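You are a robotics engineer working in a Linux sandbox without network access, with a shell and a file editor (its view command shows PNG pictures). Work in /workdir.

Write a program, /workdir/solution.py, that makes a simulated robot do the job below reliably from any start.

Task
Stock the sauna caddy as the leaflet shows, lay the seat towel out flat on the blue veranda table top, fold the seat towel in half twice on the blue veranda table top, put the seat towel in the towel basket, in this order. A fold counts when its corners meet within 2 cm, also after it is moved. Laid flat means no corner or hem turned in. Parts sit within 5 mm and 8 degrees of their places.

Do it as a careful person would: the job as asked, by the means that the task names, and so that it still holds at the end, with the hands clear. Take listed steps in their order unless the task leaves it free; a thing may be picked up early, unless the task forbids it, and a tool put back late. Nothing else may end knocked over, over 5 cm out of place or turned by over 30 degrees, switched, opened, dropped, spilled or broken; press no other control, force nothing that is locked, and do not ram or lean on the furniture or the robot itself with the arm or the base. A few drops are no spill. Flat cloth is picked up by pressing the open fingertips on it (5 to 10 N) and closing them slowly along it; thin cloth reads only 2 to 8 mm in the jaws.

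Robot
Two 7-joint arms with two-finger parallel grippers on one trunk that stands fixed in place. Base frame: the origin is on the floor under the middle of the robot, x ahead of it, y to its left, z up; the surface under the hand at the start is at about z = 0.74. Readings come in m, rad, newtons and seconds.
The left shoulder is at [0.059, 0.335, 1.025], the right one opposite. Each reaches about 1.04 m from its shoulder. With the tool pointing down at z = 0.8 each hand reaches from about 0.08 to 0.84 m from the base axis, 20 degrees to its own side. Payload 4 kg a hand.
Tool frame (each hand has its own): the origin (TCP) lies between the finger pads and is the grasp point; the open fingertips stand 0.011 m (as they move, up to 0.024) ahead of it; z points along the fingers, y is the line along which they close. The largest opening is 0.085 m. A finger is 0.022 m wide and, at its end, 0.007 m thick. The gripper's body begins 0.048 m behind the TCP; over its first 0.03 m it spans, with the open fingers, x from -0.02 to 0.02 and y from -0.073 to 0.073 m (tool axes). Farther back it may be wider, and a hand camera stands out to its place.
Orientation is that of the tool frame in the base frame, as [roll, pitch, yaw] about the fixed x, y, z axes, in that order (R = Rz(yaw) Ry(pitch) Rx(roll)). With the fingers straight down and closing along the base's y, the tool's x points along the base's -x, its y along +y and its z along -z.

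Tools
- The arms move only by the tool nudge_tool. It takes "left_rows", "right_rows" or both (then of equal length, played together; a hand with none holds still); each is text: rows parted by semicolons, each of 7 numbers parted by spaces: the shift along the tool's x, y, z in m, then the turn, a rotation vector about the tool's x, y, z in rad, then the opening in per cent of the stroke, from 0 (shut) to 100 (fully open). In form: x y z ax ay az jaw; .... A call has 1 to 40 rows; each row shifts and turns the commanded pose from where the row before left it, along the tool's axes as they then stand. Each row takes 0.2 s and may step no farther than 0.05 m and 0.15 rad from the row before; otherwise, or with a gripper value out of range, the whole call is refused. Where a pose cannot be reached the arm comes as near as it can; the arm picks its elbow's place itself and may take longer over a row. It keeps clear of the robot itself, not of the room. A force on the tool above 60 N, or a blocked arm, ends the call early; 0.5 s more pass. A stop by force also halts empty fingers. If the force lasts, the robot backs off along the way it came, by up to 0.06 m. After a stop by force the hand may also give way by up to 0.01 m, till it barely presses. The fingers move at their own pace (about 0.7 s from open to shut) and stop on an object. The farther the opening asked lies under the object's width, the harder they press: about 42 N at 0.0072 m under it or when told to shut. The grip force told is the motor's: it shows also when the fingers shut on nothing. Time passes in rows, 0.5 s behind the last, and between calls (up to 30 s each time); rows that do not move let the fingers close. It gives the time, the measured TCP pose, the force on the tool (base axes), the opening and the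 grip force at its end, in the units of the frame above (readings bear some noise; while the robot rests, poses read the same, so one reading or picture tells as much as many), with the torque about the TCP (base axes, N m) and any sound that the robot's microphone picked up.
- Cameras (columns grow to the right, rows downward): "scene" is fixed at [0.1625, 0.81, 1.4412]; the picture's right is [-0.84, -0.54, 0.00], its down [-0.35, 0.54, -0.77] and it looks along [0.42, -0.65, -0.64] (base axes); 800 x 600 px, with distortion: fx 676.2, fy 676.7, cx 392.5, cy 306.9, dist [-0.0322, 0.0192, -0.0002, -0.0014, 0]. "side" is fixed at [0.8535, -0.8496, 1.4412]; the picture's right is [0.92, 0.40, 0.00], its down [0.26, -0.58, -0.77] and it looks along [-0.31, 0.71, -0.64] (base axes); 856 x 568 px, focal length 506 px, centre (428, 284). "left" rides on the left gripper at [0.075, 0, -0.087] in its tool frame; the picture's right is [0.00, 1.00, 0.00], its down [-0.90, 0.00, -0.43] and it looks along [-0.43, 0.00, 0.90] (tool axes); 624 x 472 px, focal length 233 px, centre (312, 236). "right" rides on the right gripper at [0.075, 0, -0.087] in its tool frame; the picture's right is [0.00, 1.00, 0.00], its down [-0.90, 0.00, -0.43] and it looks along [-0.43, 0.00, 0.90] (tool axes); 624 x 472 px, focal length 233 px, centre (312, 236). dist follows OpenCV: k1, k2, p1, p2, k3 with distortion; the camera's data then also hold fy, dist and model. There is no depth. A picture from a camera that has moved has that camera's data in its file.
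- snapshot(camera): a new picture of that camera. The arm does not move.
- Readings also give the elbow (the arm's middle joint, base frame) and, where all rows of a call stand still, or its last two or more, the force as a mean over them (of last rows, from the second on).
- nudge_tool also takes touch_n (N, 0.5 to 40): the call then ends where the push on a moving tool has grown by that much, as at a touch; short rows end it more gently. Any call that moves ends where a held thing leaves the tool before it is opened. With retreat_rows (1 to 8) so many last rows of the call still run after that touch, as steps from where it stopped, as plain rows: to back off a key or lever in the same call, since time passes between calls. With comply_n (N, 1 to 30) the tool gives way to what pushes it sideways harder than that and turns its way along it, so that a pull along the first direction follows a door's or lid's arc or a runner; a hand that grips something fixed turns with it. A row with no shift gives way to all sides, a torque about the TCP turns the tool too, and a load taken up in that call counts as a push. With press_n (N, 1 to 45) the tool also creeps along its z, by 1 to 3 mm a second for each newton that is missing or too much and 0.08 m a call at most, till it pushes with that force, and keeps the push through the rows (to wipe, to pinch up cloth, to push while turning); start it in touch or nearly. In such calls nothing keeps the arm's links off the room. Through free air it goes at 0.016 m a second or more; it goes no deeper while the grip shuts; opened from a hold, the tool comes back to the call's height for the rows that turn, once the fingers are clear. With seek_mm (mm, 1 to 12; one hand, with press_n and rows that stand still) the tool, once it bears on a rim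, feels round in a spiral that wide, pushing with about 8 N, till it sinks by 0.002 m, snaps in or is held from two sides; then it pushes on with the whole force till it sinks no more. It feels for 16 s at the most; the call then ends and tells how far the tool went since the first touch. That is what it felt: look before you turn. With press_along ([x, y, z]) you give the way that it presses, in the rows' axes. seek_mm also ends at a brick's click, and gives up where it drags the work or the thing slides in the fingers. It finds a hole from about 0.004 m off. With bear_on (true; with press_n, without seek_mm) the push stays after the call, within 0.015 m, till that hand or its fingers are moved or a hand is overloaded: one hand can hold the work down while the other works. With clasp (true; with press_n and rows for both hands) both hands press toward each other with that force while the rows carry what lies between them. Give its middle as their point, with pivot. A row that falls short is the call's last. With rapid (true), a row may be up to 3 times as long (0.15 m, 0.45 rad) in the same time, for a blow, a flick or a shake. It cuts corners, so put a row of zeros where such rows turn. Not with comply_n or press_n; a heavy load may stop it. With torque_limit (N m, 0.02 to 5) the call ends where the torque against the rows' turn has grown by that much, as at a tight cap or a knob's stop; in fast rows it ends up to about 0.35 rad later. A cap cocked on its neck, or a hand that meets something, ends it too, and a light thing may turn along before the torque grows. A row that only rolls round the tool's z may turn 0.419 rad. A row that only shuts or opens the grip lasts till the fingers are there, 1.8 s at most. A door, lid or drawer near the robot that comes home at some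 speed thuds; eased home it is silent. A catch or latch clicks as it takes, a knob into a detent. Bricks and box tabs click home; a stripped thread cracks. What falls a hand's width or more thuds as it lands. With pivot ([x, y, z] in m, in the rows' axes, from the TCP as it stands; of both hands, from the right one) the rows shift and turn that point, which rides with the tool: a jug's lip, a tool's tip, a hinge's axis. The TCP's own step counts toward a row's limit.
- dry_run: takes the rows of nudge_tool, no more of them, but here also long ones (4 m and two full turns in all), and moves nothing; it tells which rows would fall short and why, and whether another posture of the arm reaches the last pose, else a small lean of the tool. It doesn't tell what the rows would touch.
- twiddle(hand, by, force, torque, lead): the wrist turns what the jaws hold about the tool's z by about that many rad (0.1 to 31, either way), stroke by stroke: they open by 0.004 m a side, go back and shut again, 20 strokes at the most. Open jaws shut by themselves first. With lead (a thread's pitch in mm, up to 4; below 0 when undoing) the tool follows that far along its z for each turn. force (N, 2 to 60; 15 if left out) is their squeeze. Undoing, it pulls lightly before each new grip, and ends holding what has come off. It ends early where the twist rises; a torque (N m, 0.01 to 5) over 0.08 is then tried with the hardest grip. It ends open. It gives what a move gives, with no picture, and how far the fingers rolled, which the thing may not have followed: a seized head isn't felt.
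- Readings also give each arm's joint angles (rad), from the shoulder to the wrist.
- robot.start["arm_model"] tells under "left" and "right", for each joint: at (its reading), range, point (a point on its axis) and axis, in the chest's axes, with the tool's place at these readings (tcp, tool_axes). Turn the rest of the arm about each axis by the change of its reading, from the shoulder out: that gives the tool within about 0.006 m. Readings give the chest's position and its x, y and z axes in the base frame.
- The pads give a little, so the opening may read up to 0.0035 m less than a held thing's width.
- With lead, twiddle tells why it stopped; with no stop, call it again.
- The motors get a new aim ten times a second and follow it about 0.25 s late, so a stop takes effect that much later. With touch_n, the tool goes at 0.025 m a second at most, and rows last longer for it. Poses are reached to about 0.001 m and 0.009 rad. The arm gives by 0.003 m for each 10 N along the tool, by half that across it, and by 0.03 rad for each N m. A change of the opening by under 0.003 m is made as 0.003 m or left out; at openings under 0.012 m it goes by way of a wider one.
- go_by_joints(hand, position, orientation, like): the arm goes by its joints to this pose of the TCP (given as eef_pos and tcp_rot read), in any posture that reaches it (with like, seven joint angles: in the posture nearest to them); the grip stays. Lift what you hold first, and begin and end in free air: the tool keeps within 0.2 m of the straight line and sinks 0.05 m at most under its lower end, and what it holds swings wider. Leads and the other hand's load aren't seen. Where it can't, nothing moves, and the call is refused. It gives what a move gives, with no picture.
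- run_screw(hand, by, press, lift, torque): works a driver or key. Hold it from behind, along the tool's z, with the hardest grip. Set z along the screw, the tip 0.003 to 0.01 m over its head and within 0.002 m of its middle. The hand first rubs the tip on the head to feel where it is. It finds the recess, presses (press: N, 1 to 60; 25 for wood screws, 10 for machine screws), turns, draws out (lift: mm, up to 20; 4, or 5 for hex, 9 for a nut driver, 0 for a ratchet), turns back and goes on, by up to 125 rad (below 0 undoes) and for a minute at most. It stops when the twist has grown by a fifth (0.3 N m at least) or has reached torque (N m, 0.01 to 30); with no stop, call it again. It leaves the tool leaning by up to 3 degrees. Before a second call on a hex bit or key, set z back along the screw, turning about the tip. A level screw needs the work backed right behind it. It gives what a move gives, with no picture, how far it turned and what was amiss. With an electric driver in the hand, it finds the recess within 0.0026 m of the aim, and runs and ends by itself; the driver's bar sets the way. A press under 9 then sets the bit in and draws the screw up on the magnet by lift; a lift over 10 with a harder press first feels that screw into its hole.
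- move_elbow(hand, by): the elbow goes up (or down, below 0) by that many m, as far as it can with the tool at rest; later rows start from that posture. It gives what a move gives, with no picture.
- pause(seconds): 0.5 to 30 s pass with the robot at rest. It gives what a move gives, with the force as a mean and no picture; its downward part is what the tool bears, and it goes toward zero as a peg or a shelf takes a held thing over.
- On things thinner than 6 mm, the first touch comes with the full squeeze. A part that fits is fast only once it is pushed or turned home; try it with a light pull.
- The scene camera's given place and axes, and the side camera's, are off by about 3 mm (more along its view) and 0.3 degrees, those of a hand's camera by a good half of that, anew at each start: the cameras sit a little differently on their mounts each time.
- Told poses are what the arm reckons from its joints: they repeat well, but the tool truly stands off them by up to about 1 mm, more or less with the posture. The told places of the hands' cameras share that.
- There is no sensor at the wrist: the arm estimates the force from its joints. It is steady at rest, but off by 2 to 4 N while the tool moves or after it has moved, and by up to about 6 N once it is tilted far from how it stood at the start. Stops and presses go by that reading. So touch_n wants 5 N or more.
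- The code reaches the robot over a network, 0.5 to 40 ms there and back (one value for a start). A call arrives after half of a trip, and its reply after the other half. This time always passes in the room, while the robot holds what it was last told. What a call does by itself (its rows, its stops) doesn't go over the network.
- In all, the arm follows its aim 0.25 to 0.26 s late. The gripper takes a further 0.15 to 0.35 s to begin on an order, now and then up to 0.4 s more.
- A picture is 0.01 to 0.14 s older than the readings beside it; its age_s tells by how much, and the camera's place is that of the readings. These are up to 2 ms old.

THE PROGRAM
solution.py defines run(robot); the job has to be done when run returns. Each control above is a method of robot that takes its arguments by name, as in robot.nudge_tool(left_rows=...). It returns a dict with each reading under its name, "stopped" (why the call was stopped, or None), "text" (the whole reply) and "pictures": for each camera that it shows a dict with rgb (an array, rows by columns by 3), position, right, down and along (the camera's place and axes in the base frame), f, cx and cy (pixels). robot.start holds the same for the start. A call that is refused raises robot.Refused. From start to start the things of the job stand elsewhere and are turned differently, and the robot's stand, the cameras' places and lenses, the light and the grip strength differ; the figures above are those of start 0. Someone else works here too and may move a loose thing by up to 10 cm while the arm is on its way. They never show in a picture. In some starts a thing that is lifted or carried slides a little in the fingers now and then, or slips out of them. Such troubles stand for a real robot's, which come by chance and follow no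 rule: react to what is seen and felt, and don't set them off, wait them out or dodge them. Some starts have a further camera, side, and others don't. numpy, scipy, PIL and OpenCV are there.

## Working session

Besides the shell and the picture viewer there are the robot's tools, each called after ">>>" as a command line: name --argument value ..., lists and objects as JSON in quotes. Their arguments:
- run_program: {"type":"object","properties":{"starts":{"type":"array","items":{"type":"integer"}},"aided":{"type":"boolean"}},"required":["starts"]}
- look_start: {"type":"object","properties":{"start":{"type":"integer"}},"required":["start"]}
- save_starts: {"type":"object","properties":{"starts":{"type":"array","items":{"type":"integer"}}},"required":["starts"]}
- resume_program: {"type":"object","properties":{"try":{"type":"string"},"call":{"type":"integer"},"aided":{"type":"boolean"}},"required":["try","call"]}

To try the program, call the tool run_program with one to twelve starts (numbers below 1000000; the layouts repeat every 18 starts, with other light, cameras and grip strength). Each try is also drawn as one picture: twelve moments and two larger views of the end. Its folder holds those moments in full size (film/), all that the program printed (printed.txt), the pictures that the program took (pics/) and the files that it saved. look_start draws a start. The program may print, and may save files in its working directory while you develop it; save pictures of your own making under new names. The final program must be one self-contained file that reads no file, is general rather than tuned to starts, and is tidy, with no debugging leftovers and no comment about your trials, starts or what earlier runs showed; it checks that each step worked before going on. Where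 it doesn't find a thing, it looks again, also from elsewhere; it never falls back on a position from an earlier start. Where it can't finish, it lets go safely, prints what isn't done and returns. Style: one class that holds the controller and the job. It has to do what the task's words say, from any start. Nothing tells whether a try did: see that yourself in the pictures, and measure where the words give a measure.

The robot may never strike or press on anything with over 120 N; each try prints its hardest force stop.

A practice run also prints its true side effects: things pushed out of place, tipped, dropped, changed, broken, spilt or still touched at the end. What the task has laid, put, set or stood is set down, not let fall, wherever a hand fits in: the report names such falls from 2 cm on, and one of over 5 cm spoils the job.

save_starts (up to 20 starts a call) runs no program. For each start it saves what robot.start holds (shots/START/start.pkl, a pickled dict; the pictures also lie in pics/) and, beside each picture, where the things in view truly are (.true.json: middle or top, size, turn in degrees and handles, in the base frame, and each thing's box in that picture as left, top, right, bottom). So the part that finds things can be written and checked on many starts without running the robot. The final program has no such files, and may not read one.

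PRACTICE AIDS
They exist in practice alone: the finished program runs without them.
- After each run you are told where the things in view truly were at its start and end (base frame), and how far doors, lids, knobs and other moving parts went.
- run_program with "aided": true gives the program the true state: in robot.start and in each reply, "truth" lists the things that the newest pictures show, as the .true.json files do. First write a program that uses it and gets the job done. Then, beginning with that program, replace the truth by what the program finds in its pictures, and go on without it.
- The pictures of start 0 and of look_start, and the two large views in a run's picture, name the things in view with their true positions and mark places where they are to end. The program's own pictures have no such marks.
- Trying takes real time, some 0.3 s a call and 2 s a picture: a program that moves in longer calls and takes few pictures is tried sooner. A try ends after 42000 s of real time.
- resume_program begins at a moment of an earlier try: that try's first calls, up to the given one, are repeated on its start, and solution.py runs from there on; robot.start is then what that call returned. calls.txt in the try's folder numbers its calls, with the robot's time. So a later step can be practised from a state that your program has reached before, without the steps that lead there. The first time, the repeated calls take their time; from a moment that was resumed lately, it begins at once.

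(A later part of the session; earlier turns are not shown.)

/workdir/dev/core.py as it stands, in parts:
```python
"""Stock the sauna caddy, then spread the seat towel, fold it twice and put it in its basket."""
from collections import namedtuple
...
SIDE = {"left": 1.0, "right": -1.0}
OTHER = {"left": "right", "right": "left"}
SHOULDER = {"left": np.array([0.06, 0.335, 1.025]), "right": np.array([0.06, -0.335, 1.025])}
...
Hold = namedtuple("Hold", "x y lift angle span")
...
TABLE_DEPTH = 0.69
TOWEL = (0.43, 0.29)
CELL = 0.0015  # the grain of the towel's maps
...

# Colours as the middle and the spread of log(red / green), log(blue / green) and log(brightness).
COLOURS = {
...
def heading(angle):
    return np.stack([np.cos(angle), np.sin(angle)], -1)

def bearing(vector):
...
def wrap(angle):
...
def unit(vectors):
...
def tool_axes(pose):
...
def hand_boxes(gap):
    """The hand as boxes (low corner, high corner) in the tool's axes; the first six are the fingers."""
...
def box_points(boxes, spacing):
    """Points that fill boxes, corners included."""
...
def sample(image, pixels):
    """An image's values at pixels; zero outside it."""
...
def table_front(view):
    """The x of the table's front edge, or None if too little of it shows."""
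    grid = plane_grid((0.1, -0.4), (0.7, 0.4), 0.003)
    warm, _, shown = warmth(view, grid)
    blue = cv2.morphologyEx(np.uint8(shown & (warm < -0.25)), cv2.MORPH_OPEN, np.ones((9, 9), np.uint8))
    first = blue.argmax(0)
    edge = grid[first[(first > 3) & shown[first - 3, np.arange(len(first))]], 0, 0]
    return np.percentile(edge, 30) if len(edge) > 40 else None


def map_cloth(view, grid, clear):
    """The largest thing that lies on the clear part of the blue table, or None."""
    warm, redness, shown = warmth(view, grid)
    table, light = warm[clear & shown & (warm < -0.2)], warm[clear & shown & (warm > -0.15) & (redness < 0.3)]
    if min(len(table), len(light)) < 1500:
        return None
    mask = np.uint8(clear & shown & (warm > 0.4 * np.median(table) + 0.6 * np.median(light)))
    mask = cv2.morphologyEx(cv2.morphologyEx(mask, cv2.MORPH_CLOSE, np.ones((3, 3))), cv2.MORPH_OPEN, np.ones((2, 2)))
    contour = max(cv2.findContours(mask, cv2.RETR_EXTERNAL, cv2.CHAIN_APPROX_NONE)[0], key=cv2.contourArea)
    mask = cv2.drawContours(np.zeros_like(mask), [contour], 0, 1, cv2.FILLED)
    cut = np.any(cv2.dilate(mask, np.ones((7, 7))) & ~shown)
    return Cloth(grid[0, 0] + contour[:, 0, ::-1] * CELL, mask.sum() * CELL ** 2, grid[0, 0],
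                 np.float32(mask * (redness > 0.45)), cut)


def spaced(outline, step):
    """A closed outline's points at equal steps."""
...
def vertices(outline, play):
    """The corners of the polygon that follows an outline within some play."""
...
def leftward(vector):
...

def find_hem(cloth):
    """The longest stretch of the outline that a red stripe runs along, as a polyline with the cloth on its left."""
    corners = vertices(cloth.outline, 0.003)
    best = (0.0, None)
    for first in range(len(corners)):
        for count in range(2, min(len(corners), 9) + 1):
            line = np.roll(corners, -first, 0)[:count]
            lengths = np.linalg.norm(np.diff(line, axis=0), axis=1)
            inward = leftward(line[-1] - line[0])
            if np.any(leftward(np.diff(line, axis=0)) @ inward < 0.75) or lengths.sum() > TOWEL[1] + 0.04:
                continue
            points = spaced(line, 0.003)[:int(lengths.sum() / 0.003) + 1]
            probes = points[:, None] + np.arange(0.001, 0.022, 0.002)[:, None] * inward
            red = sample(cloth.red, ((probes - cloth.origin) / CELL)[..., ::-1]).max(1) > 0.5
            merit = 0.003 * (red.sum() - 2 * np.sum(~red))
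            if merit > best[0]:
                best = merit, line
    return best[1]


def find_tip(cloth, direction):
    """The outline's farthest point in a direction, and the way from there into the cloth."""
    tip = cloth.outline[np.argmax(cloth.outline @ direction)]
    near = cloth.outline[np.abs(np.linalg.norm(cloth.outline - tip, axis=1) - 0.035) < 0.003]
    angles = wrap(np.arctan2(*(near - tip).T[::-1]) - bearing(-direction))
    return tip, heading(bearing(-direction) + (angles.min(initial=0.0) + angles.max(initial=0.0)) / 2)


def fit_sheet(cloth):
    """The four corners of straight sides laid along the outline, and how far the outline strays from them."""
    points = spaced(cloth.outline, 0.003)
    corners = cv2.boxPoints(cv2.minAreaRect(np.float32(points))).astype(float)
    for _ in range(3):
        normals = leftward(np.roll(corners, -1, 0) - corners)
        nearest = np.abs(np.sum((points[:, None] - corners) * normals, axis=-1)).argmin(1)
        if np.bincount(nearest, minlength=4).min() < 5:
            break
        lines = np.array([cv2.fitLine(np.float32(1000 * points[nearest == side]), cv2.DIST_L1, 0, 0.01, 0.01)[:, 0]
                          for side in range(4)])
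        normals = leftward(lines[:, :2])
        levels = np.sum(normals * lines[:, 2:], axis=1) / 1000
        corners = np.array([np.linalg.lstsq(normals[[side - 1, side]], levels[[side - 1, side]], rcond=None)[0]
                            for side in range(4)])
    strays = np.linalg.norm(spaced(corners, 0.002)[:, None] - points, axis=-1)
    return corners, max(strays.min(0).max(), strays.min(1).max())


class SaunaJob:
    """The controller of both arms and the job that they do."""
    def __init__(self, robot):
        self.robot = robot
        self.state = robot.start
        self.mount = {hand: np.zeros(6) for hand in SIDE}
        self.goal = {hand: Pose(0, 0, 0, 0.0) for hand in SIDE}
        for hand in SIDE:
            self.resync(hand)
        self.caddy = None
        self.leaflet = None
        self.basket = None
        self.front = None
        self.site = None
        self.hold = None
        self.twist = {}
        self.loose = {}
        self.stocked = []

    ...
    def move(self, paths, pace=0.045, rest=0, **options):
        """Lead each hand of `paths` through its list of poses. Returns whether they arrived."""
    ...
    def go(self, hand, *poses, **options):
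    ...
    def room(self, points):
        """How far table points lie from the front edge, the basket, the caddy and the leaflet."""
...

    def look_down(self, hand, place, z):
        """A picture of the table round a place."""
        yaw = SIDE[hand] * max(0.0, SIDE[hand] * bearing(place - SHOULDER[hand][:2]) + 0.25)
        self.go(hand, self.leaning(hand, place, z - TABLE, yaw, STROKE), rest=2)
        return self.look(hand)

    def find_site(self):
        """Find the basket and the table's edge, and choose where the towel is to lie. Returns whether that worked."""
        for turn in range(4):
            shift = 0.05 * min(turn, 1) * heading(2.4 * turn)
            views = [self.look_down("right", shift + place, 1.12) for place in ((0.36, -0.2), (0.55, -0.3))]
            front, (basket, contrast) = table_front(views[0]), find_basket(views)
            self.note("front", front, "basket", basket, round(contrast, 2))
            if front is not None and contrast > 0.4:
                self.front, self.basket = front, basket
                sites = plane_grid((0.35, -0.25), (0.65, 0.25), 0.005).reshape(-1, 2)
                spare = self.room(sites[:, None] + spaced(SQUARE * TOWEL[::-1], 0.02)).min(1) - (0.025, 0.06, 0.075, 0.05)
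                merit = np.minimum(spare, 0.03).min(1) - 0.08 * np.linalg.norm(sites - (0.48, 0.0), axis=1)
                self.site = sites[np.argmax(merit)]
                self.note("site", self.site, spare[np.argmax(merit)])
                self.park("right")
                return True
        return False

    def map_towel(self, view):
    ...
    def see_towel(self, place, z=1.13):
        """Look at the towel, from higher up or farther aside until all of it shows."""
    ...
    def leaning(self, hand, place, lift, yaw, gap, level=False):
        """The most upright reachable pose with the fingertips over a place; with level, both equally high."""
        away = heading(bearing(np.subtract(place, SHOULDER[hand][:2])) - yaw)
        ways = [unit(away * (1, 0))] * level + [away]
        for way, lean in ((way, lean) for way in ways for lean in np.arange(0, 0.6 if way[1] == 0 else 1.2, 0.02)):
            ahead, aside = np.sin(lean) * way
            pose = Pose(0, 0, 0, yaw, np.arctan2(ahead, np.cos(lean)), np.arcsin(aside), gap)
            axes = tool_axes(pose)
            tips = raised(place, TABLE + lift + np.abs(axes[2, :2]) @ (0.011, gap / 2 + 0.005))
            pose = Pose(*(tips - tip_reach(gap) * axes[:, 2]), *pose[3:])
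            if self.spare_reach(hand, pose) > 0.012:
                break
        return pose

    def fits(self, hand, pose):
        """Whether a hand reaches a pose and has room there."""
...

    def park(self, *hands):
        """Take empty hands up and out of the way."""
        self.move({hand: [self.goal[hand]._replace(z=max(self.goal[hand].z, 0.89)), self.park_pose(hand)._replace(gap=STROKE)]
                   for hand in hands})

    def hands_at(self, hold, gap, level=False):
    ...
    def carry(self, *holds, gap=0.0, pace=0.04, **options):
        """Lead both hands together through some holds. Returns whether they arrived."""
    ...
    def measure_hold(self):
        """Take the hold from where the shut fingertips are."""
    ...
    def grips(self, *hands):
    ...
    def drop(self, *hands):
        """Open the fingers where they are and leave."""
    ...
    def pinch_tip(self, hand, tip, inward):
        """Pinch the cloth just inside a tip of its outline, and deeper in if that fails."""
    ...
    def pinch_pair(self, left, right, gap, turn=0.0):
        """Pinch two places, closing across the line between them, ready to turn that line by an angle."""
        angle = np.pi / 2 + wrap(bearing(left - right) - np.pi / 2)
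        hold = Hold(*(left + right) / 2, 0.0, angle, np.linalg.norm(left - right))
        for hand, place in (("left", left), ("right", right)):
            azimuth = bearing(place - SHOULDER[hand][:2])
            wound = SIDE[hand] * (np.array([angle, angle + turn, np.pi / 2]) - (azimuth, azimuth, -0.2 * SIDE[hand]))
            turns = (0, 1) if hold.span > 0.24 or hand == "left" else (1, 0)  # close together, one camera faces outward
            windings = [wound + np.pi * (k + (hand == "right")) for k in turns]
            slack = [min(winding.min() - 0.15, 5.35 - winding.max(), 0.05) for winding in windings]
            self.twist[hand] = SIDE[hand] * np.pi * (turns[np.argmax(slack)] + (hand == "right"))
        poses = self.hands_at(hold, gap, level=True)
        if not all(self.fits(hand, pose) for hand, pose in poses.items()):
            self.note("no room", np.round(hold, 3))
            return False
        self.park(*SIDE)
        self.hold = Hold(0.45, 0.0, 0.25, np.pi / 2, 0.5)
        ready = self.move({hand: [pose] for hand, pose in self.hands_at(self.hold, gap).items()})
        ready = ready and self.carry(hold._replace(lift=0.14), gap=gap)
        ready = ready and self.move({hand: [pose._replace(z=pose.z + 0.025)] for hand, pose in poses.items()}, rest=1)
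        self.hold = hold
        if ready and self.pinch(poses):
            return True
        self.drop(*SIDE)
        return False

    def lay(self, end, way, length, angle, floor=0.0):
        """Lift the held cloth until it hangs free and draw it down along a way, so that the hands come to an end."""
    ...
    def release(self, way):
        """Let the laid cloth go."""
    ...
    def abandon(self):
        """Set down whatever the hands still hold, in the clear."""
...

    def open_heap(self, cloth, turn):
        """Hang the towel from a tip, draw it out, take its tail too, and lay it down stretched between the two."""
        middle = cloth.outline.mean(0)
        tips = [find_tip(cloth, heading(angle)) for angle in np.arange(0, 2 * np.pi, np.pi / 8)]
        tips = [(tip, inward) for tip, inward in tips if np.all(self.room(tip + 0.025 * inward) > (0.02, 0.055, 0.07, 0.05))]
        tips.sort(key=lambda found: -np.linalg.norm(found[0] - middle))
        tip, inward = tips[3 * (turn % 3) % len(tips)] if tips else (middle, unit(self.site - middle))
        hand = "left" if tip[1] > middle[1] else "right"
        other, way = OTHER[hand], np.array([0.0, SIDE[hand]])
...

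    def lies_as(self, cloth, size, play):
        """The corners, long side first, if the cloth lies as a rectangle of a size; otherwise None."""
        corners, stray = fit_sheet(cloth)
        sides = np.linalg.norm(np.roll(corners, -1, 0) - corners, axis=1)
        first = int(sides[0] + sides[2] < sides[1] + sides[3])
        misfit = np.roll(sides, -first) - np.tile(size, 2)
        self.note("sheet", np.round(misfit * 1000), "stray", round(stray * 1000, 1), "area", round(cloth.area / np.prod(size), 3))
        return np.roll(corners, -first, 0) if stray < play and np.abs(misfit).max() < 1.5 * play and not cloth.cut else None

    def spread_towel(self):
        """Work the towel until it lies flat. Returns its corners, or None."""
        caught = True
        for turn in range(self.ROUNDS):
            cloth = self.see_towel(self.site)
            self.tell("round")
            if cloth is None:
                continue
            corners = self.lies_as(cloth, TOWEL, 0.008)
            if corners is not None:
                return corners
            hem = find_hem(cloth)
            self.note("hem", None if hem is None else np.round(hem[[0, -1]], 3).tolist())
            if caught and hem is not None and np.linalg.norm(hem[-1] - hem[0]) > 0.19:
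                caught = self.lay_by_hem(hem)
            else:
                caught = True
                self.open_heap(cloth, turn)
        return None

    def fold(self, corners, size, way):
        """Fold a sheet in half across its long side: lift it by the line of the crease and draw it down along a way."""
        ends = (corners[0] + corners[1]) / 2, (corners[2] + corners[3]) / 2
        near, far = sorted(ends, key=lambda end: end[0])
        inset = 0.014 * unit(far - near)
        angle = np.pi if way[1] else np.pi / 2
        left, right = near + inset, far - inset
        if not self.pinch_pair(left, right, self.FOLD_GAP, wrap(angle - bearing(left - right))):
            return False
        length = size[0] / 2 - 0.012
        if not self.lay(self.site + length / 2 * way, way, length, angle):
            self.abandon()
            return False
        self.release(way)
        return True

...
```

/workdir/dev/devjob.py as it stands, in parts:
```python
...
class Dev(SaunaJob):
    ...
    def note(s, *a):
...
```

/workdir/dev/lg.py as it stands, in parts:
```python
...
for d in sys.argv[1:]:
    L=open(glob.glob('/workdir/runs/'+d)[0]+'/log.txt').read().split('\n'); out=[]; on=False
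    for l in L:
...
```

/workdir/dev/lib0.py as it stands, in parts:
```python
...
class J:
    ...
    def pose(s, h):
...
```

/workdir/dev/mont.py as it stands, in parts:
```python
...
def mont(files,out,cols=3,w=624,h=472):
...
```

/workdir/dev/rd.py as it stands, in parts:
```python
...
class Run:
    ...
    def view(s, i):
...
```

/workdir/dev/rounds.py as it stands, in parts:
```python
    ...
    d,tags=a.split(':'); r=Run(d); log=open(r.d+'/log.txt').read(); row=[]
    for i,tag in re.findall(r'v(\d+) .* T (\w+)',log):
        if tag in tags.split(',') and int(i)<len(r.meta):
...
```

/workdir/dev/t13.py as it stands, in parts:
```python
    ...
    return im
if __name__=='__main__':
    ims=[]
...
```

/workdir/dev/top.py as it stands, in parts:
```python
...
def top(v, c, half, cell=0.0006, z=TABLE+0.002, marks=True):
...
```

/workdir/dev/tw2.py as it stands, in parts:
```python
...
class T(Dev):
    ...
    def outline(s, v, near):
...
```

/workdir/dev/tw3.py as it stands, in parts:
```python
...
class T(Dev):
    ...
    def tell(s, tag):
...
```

View /workdir/v/a.png

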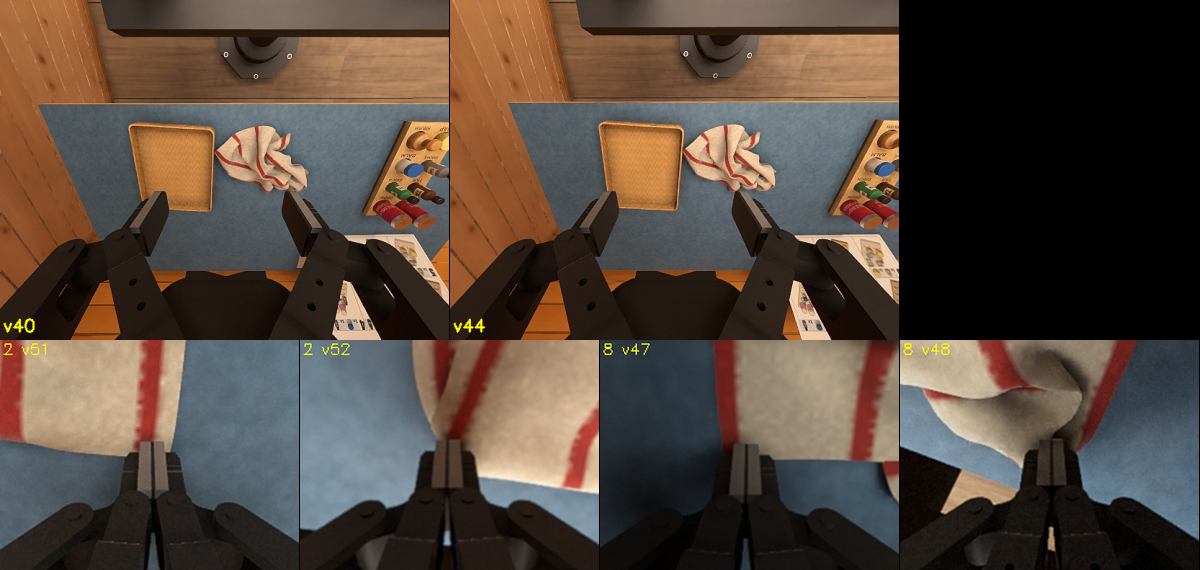

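```bash
cd /workdir; python3 - <<'E'
p='/workdir/dev/core.py'; s=open(p).read()
def rep(a,b,new):
    global s
    i=s.index(a); j=s.index(b,i); s=s[:i]+new+s[j:]
s=s.replace("TOWEL = (0.43, 0.29)","TOWEL = (0.43, 0.33)\nSTRIPE_PITCH = 0.068")
s=s.replace('''    blue = cv2.morphologyEx(np.uint8(shown & (warm < -0.25)), cv2.MORPH_OPEN, np.ones((9, 9), np.uint8))
''','''    blue = cv2.morphologyEx(np.uint8(shown & (warm < np.percentile(warm[shown], 8) + 0.3)), cv2.MORPH_OPEN, np.ones((9, 9)))
''')
rep("    table, light = warm[","    mask = cv2.morphologyEx(cv2.morphologyEx(mask",'''    clear = clear & shown
    table = np.percentile(warm[clear], 20) if clear.any() else 0.0
    other = clear & (warm > table + 0.35)
    if other.sum() < 3000:
        return None
    mask = np.uint8(clear & (warm > 0.4 * table + 0.6 * np.median(warm[other])))
''')
s=s.replace("np.float32(mask * (redness > 0.45)), cut)","np.float32(mask * (redness > np.median(redness[other]) + 0.35)), cut)")
rep("def find_hem(cloth):","def find_tip(",'''def red_along(cloth, line, depths):
    """For points along a polyline with the cloth on its left: whether red lies at any of some depths inside."""
    length = np.linalg.norm(np.diff(line, axis=0), axis=1).sum()
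    probes = spaced(line, 0.002)[:int(length / 0.002) + 1, None] + np.array(depths)[:, None] * leftward(line[-1] - line[0])
    return sample(cloth.red, ((probes - cloth.origin) / CELL)[..., ::-1]).max(1) > 0.5


def leg(cloth, point, reach):
    """The way from a point of the outline to the one that lies a reach farther along it (or back, below 0)."""
    onward = np.roll(cloth.outline, -np.linalg.norm(cloth.outline - point, axis=1).argmin(), 0)[::int(np.sign(reach))]
    return onward[np.argmax(np.linalg.norm(onward - point, axis=1) > abs(reach))] - point


def bluntness(cloth, point, reaches):
    """How far the outline is from a square corner with straight legs at a point (rad)."""
    ahead, behind = (np.array([bearing(leg(cloth, point, way * reach)) for reach in reaches]) for way in (1, -1))
    return np.abs(wrap(behind[:, None] - ahead - np.pi / 2)).max()


def find_hems(cloth):
    """Stretches of the outline that look like hems; the stripes run along the short hems and across the long ones."""
    corners = vertices(cloth.outline, 0.003)
    blunt = np.array([min(bluntness(cloth, corner, (0.025, 0.06)), 1.0) for corner in corners])
    hems = []
    for first in range(len(corners)):
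        for count in range(2, min(len(corners), 10) + 1):
            chosen = (first + np.arange(count)) % len(corners)
            line = corners[chosen]
            chord = np.linalg.norm(line[-1] - line[0])
            if not 0.235 < chord < TOWEL[0] + 0.025 or np.any(unit(np.diff(line, axis=0)) @ unit(line[-1] - line[0]) < 0.7):
                continue
            flaws = 0.15 * blunt[chosen[[0, -1]]].sum() + 2 * np.abs((line - line[0]) @ leftward(line[-1] - line[0])).max()
            lined = red_along(cloth, line, np.arange(0.001, 0.022, 0.002)).mean()
            crossings = 0.002 * np.diff(np.flatnonzero(np.diff(np.int8(red_along(cloth, line, (0.012, 0.014)))) > 0))
            if lined > 0.8 and chord < TOWEL[1] + 0.025:
                hems.append(Hem(line, TOWEL[0], chord / TOWEL[1] - flaws - (1 - lined)))
            elif chord > 0.8 * TOWEL[0] and np.sum(np.abs(crossings - STRIPE_PITCH) < 0.007) >= 4:
                hems.append(Hem(line, TOWEL[1], chord / TOWEL[0] - flaws))
    return hems


def find_corners(cloth):
    """Places where the outline shows one of the towel's own corners, and the way from each into the cloth."""
    found = []
    for point in vertices(cloth.outline, 0.003):
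        ahead, behind = leg(cloth, point, 0.035), leg(cloth, point, -0.035)
        lined = [red_along(cloth, point + np.array(line), np.arange(0.001, 0.022, 0.002)).mean()
                 for line in ((0.15 * ahead, ahead), (behind, 0.15 * behind))]
        if bluntness(cloth, point, (0.018, 0.035)) < 0.45 and max(lined) > 0.85 and min(lined) < 0.7:
            found.append((point, unit(unit(ahead) + unit(behind))))
    return found


''')
rep("    near = cloth.outline[np.abs(","def fit_sheet",'''    ahead, behind = bearing(leg(cloth, tip, 0.035)), bearing(leg(cloth, tip, -0.035))
    return tip, heading(ahead + (behind - ahead) % (2 * np.pi) / 2)


''')
s=s.replace('''# Colours as the middle''','''# A hem as a polyline with the cloth on its left, the length of cloth that hangs from it, and how whole it looks.
Hem = namedtuple("Hem", "line drop merit")

# Colours as the middle''')
s=s.replace('''        away = heading(bearing(np.subtract(place, SHOULDER[hand][:2])) - yaw)
''','''        azimuth = bearing(np.subtract(place, SHOULDER[hand][:2]))
        yaw = azimuth + SIDE[hand] * np.clip(SIDE[hand] * (yaw - azimuth), 0.13, 5.4)
        away = heading(azimuth - yaw)
''')
rep("    def park(self, *hands):","    def park(self, *hands):",'''    def apart(self, poses):
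        """The least distance between the two hands."""
        left, right = (pose[:3] + box_points(hand_boxes(pose.gap), 0.02) @ tool_axes(pose).T for pose in poses.values())
        return np.linalg.norm(left[:, None] - right, axis=-1).min()

''')
rep("            azimuth = bearing(place - SHOULDER[hand][:2])\n            wound","        self.park(*SIDE)\n        self.hold = Hold(0.45",'''            wound = SIDE[hand] * (np.array([angle, angle + turn]) - bearing(place - SHOULDER[hand][:2]))
            halves = np.array((0, 2, 1, -1) if hold.span > 0.25 else (1, -1, 0, 2)) + (hand == "right")  # cameras in or out
            slack = [min(wound.min() + k * np.pi - 0.15, 5.35 - wound.max() - k * np.pi, 0.03) for k in halves]
            self.twist[hand] = SIDE[hand] * np.pi * halves[np.argmax(slack)]
        poses = self.hands_at(hold, gap, level=True)
        if not all(self.fits(hand, pose) for hand, pose in poses.items()) or self.apart(poses) < 0.02:
            self.note("no room", np.round(hold, 3))
            return False
''')
rep("    def open_heap(self","    def lies_as(",'''    def draw_out(self, hand):
        """Hang the towel from one hand, draw it along the table, and pinch its tail with the other hand."""
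        yaw, way = self.goal[hand].yaw, np.array([0.0, SIDE[hand]])
        here, line = np.array(self.goal[hand][:2]), self.site + (0.02, 0.0)
        self.go(hand, self.leaning(hand, (2 * here + line) / 3, 0.2, yaw, 0.0), self.leaning(hand, line - 0.1 * way, 0.55, yaw, 0.0), rest=4)
        self.go(hand, self.leaning(hand, line + 0.2 * way, 0.19, yaw, 0.0), self.leaning(hand, line + 0.23 * way, 0.16, yaw, 0.0),
                pace=0.035)
        cloth = self.map_towel(self.look_down(OTHER[hand], line - 0.14 * way + (0.03, 0.0), 1.02)) if self.grips(hand) else None
        self.tell("kite")
        if cloth is None:
            return False
        tail = find_tip(cloth, -way)
        corners = [corner for corner in find_corners(cloth) if (corner[0] - tail[0]) @ way < 0.1]
        self.note("corners", np.round(corners, 3).tolist())
        return self.pinch_tip(OTHER[hand], *min(corners or [tail], key=lambda corner: corner[0] @ way))

    def stretch(self):
        """Lift the towel by both hands and part them until it is taut."""
        self.move({hand: [self.goal[hand]._replace(z=max(self.goal[hand].z, 0.85))] for hand in SIDE})
        self.measure_hold()
        self.twist = {hand: self.goal[hand].yaw - self.hold.angle for hand in SIDE}
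        self.carry(Hold(*self.site, 0.3, np.pi / 2, min(self.hold.span, 0.33)))
        self.carry(self.hold._replace(span=0.53), touch_n=5)
        self.measure_hold()
        self.note("span", self.hold.span)
        self.carry(self.hold._replace(span=self.hold.span - 0.012))

    def open_heap(self, cloth, turn):
        """Pass the towel from hand to hand by its lowest corner, then lay it down stretched between two of them."""
        middle = cloth.outline.mean(0)
        tips = sorted((find_tip(cloth, heading(angle)) for angle in np.arange(0, 2 * np.pi, np.pi / 8)),
                      key=lambda found: -np.linalg.norm(found[0] - middle))
        tips = [(tip, inward) for tip, inward in find_corners(cloth)[turn % 2:] + tips[2 * (turn % 4):]
                if np.all(self.room(tip + 0.025 * inward) > (0.02, 0.055, 0.07, 0.05))]
        tip, inward = tips[0] if tips else (middle, unit(self.site - middle))
        hand = "left" if tip[1] > middle[1] else "right"
        self.park(*SIDE)
        if not self.pinch_tip(hand, tip, inward):
            return self.park(hand)
        for passes in range(4):
            if not self.draw_out(hand):
                self.park(OTHER[hand])
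                return self.abandon()
            self.stretch()
            if not self.grips(*SIDE):
                return self.abandon()
            if self.hold.span > 0.45 - 0.03 * passes:
                break
            self.carry(self.hold._replace(lift=0.06, span=0.28))
            self.drop(hand)
            hand = OTHER[hand]
        else:
            return self.abandon()
        end = Hold(self.site[0] + 0.13, self.site[1], 0.008, np.pi / 2, self.hold.span)
        narrower = [end._replace(span=span) for span in np.linspace(end.span, 0.3, 12)]
        end = next((end for end in narrower if all(self.fits(*item) for item in self.hands_at(end, 0.04).items())), narrower[-1])
        self.carry(self.hold._replace(x=end.x - 0.3, lift=0.33), self.hold._replace(x=end.x - 0.12, lift=0.13), end, pace=0.03)
        self.release(heading(0.0))

    def lay_by_hem(self, hem):
        """Take a hem by its ends and lay the towel out behind it. Returns whether the hem was caught."""
        line = hem.line
        inward = leftward(line[-1] - line[0])
        ends = [end + 0.014 * unit(inner - end) + self.INSET * inward for end, inner in (line[:2], line[:-3:-1])]
        right, left = sorted(ends, key=lambda end: end[1] + 0.4 * end[0] * (line[0, 1] + line[-1, 1]) / 2)
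        if hem.drop == TOWEL[1]:
            angle, way = np.pi / 2, heading(np.pi if inward[0] > 0 and hem.merit > 0.8 else 0.0)
        else:
            angle = 0.0 if left[0] > right[0] else np.pi
            way = heading(angle + np.pi / 2)
        if not self.pinch_pair(left, right, self.GAP, wrap(angle - bearing(left - right))):
            return False
        self.last_held = self.site + (hem.drop / 2 - 0.02) * way
        if self.lay(self.last_held, way, hem.drop - 0.02, angle):
            self.release(way)
        else:
            self.abandon()
        return True

''')
rep("        caught = True\n        for turn in range(self.ROUNDS)","    def fold(self",'''        for turn in range(self.ROUNDS):
            cloth = self.see_towel(self.site)
            self.tell("round")
            if cloth is None:
                continue
            corners = self.lies_as(cloth, TOWEL, 0.01)
            if corners is not None:
                return corners
            hems = find_hems(cloth)
            hems.sort(key=lambda hem: 0.15 * (np.linalg.norm(hem.line[[0, -1]].mean(0) - self.last_held) < 0.09) - hem.merit)
            self.note("hems", [(np.round(hem.line[[0, -1]], 3).tolist(), round(hem.merit, 2)) for hem in hems[:3]])
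            if not (hems and self.lay_by_hem(hems[0])):
                self.open_heap(cloth, turn)
        return None

''')
s=s.replace('''        self.twist = {}
''','''        self.twist = {}
        self.last_held = np.zeros(2)
''')
s=s.replace("(0.025, 0.06, 0.075, 0.05)","(0.035, 0.06, 0.075, 0.045)")
open(p,'w').write(s)
E
cd dev; cat > t14.py <<'E'
from top import *
import re
SaunaJob.note=lambda s,*a:None
def setup(r):
    j=r.j; T={t['name']:t for m in r.meta for t in m['truth'] or [] if 'yaw' in t}
    j.caddy=np.r_[T['sauna caddy']['centre'][:2],np.radians(T['sauna caddy']['yaw'])]
    log=open(r.d+'/log.txt').read(); f=lambda t:np.array(t.split(),float)
    j.leaflet=f(re.findall(r'leaflet \[(.*?)\]',log)[-1]); j.basket=f(re.findall(r'basket \[(.*?)\]',log)[-1])
    i=[i for i,m in enumerate(r.meta) if m['by']=='look_down'][0]; j.front=table_front(r.view(i)); return log
def draw(j,v,label,size):
    c=j.map_towel(v)
    if c is None: return np.zeros((9,9,3),np.uint8)
    im,px=top(v,(c.outline.min(0)+c.outline.max(0))/2,0.29,0.58/size)
    H=sorted(find_hems(c),key=lambda h:-h.merit)
    if H: cv2.polylines(im,[np.array([px(p) for p in H[0].line])],False,(0,255,255),2); label+=' %.2f'%H[0].merit
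    for p,b in find_corners(c): cv2.line(im,px(p),px(p-0.03*b),(255,0,255),2)
    cv2.putText(im,label,(3,14),0,0.45,(0,255,255),1)
    return im
if __name__=='__main__':
    ims=[]
    for s in (9,11):
        r=Run(f'011_start{s}'); setup(r); print(r.j.front)
    for s,ks in ((0,(0,1,2)),(1,(0,1,2,3,4,5,6)),(2,(1,2,3,4,8)),(3,(0,1,2,5)),(4,(1,3,5)),(7,(1,2,3,4)),(8,(1,2,5)),(10,(0,1,2))):
        r=Run(f'011_start{s}'); log=setup(r); I=re.findall(r'v(\d+) .* T (\w+)',log)
        for k in ks: ims.append(draw(r.j,r.view(int(I[k][0])),f'{s} v{I[k][0]}',240))
    mont(ims[:32],'/workdir/v/a.png',8,240,240)
E
python3 t14.py
```

```text
0.3250000000000002
0.27400000000000013
```

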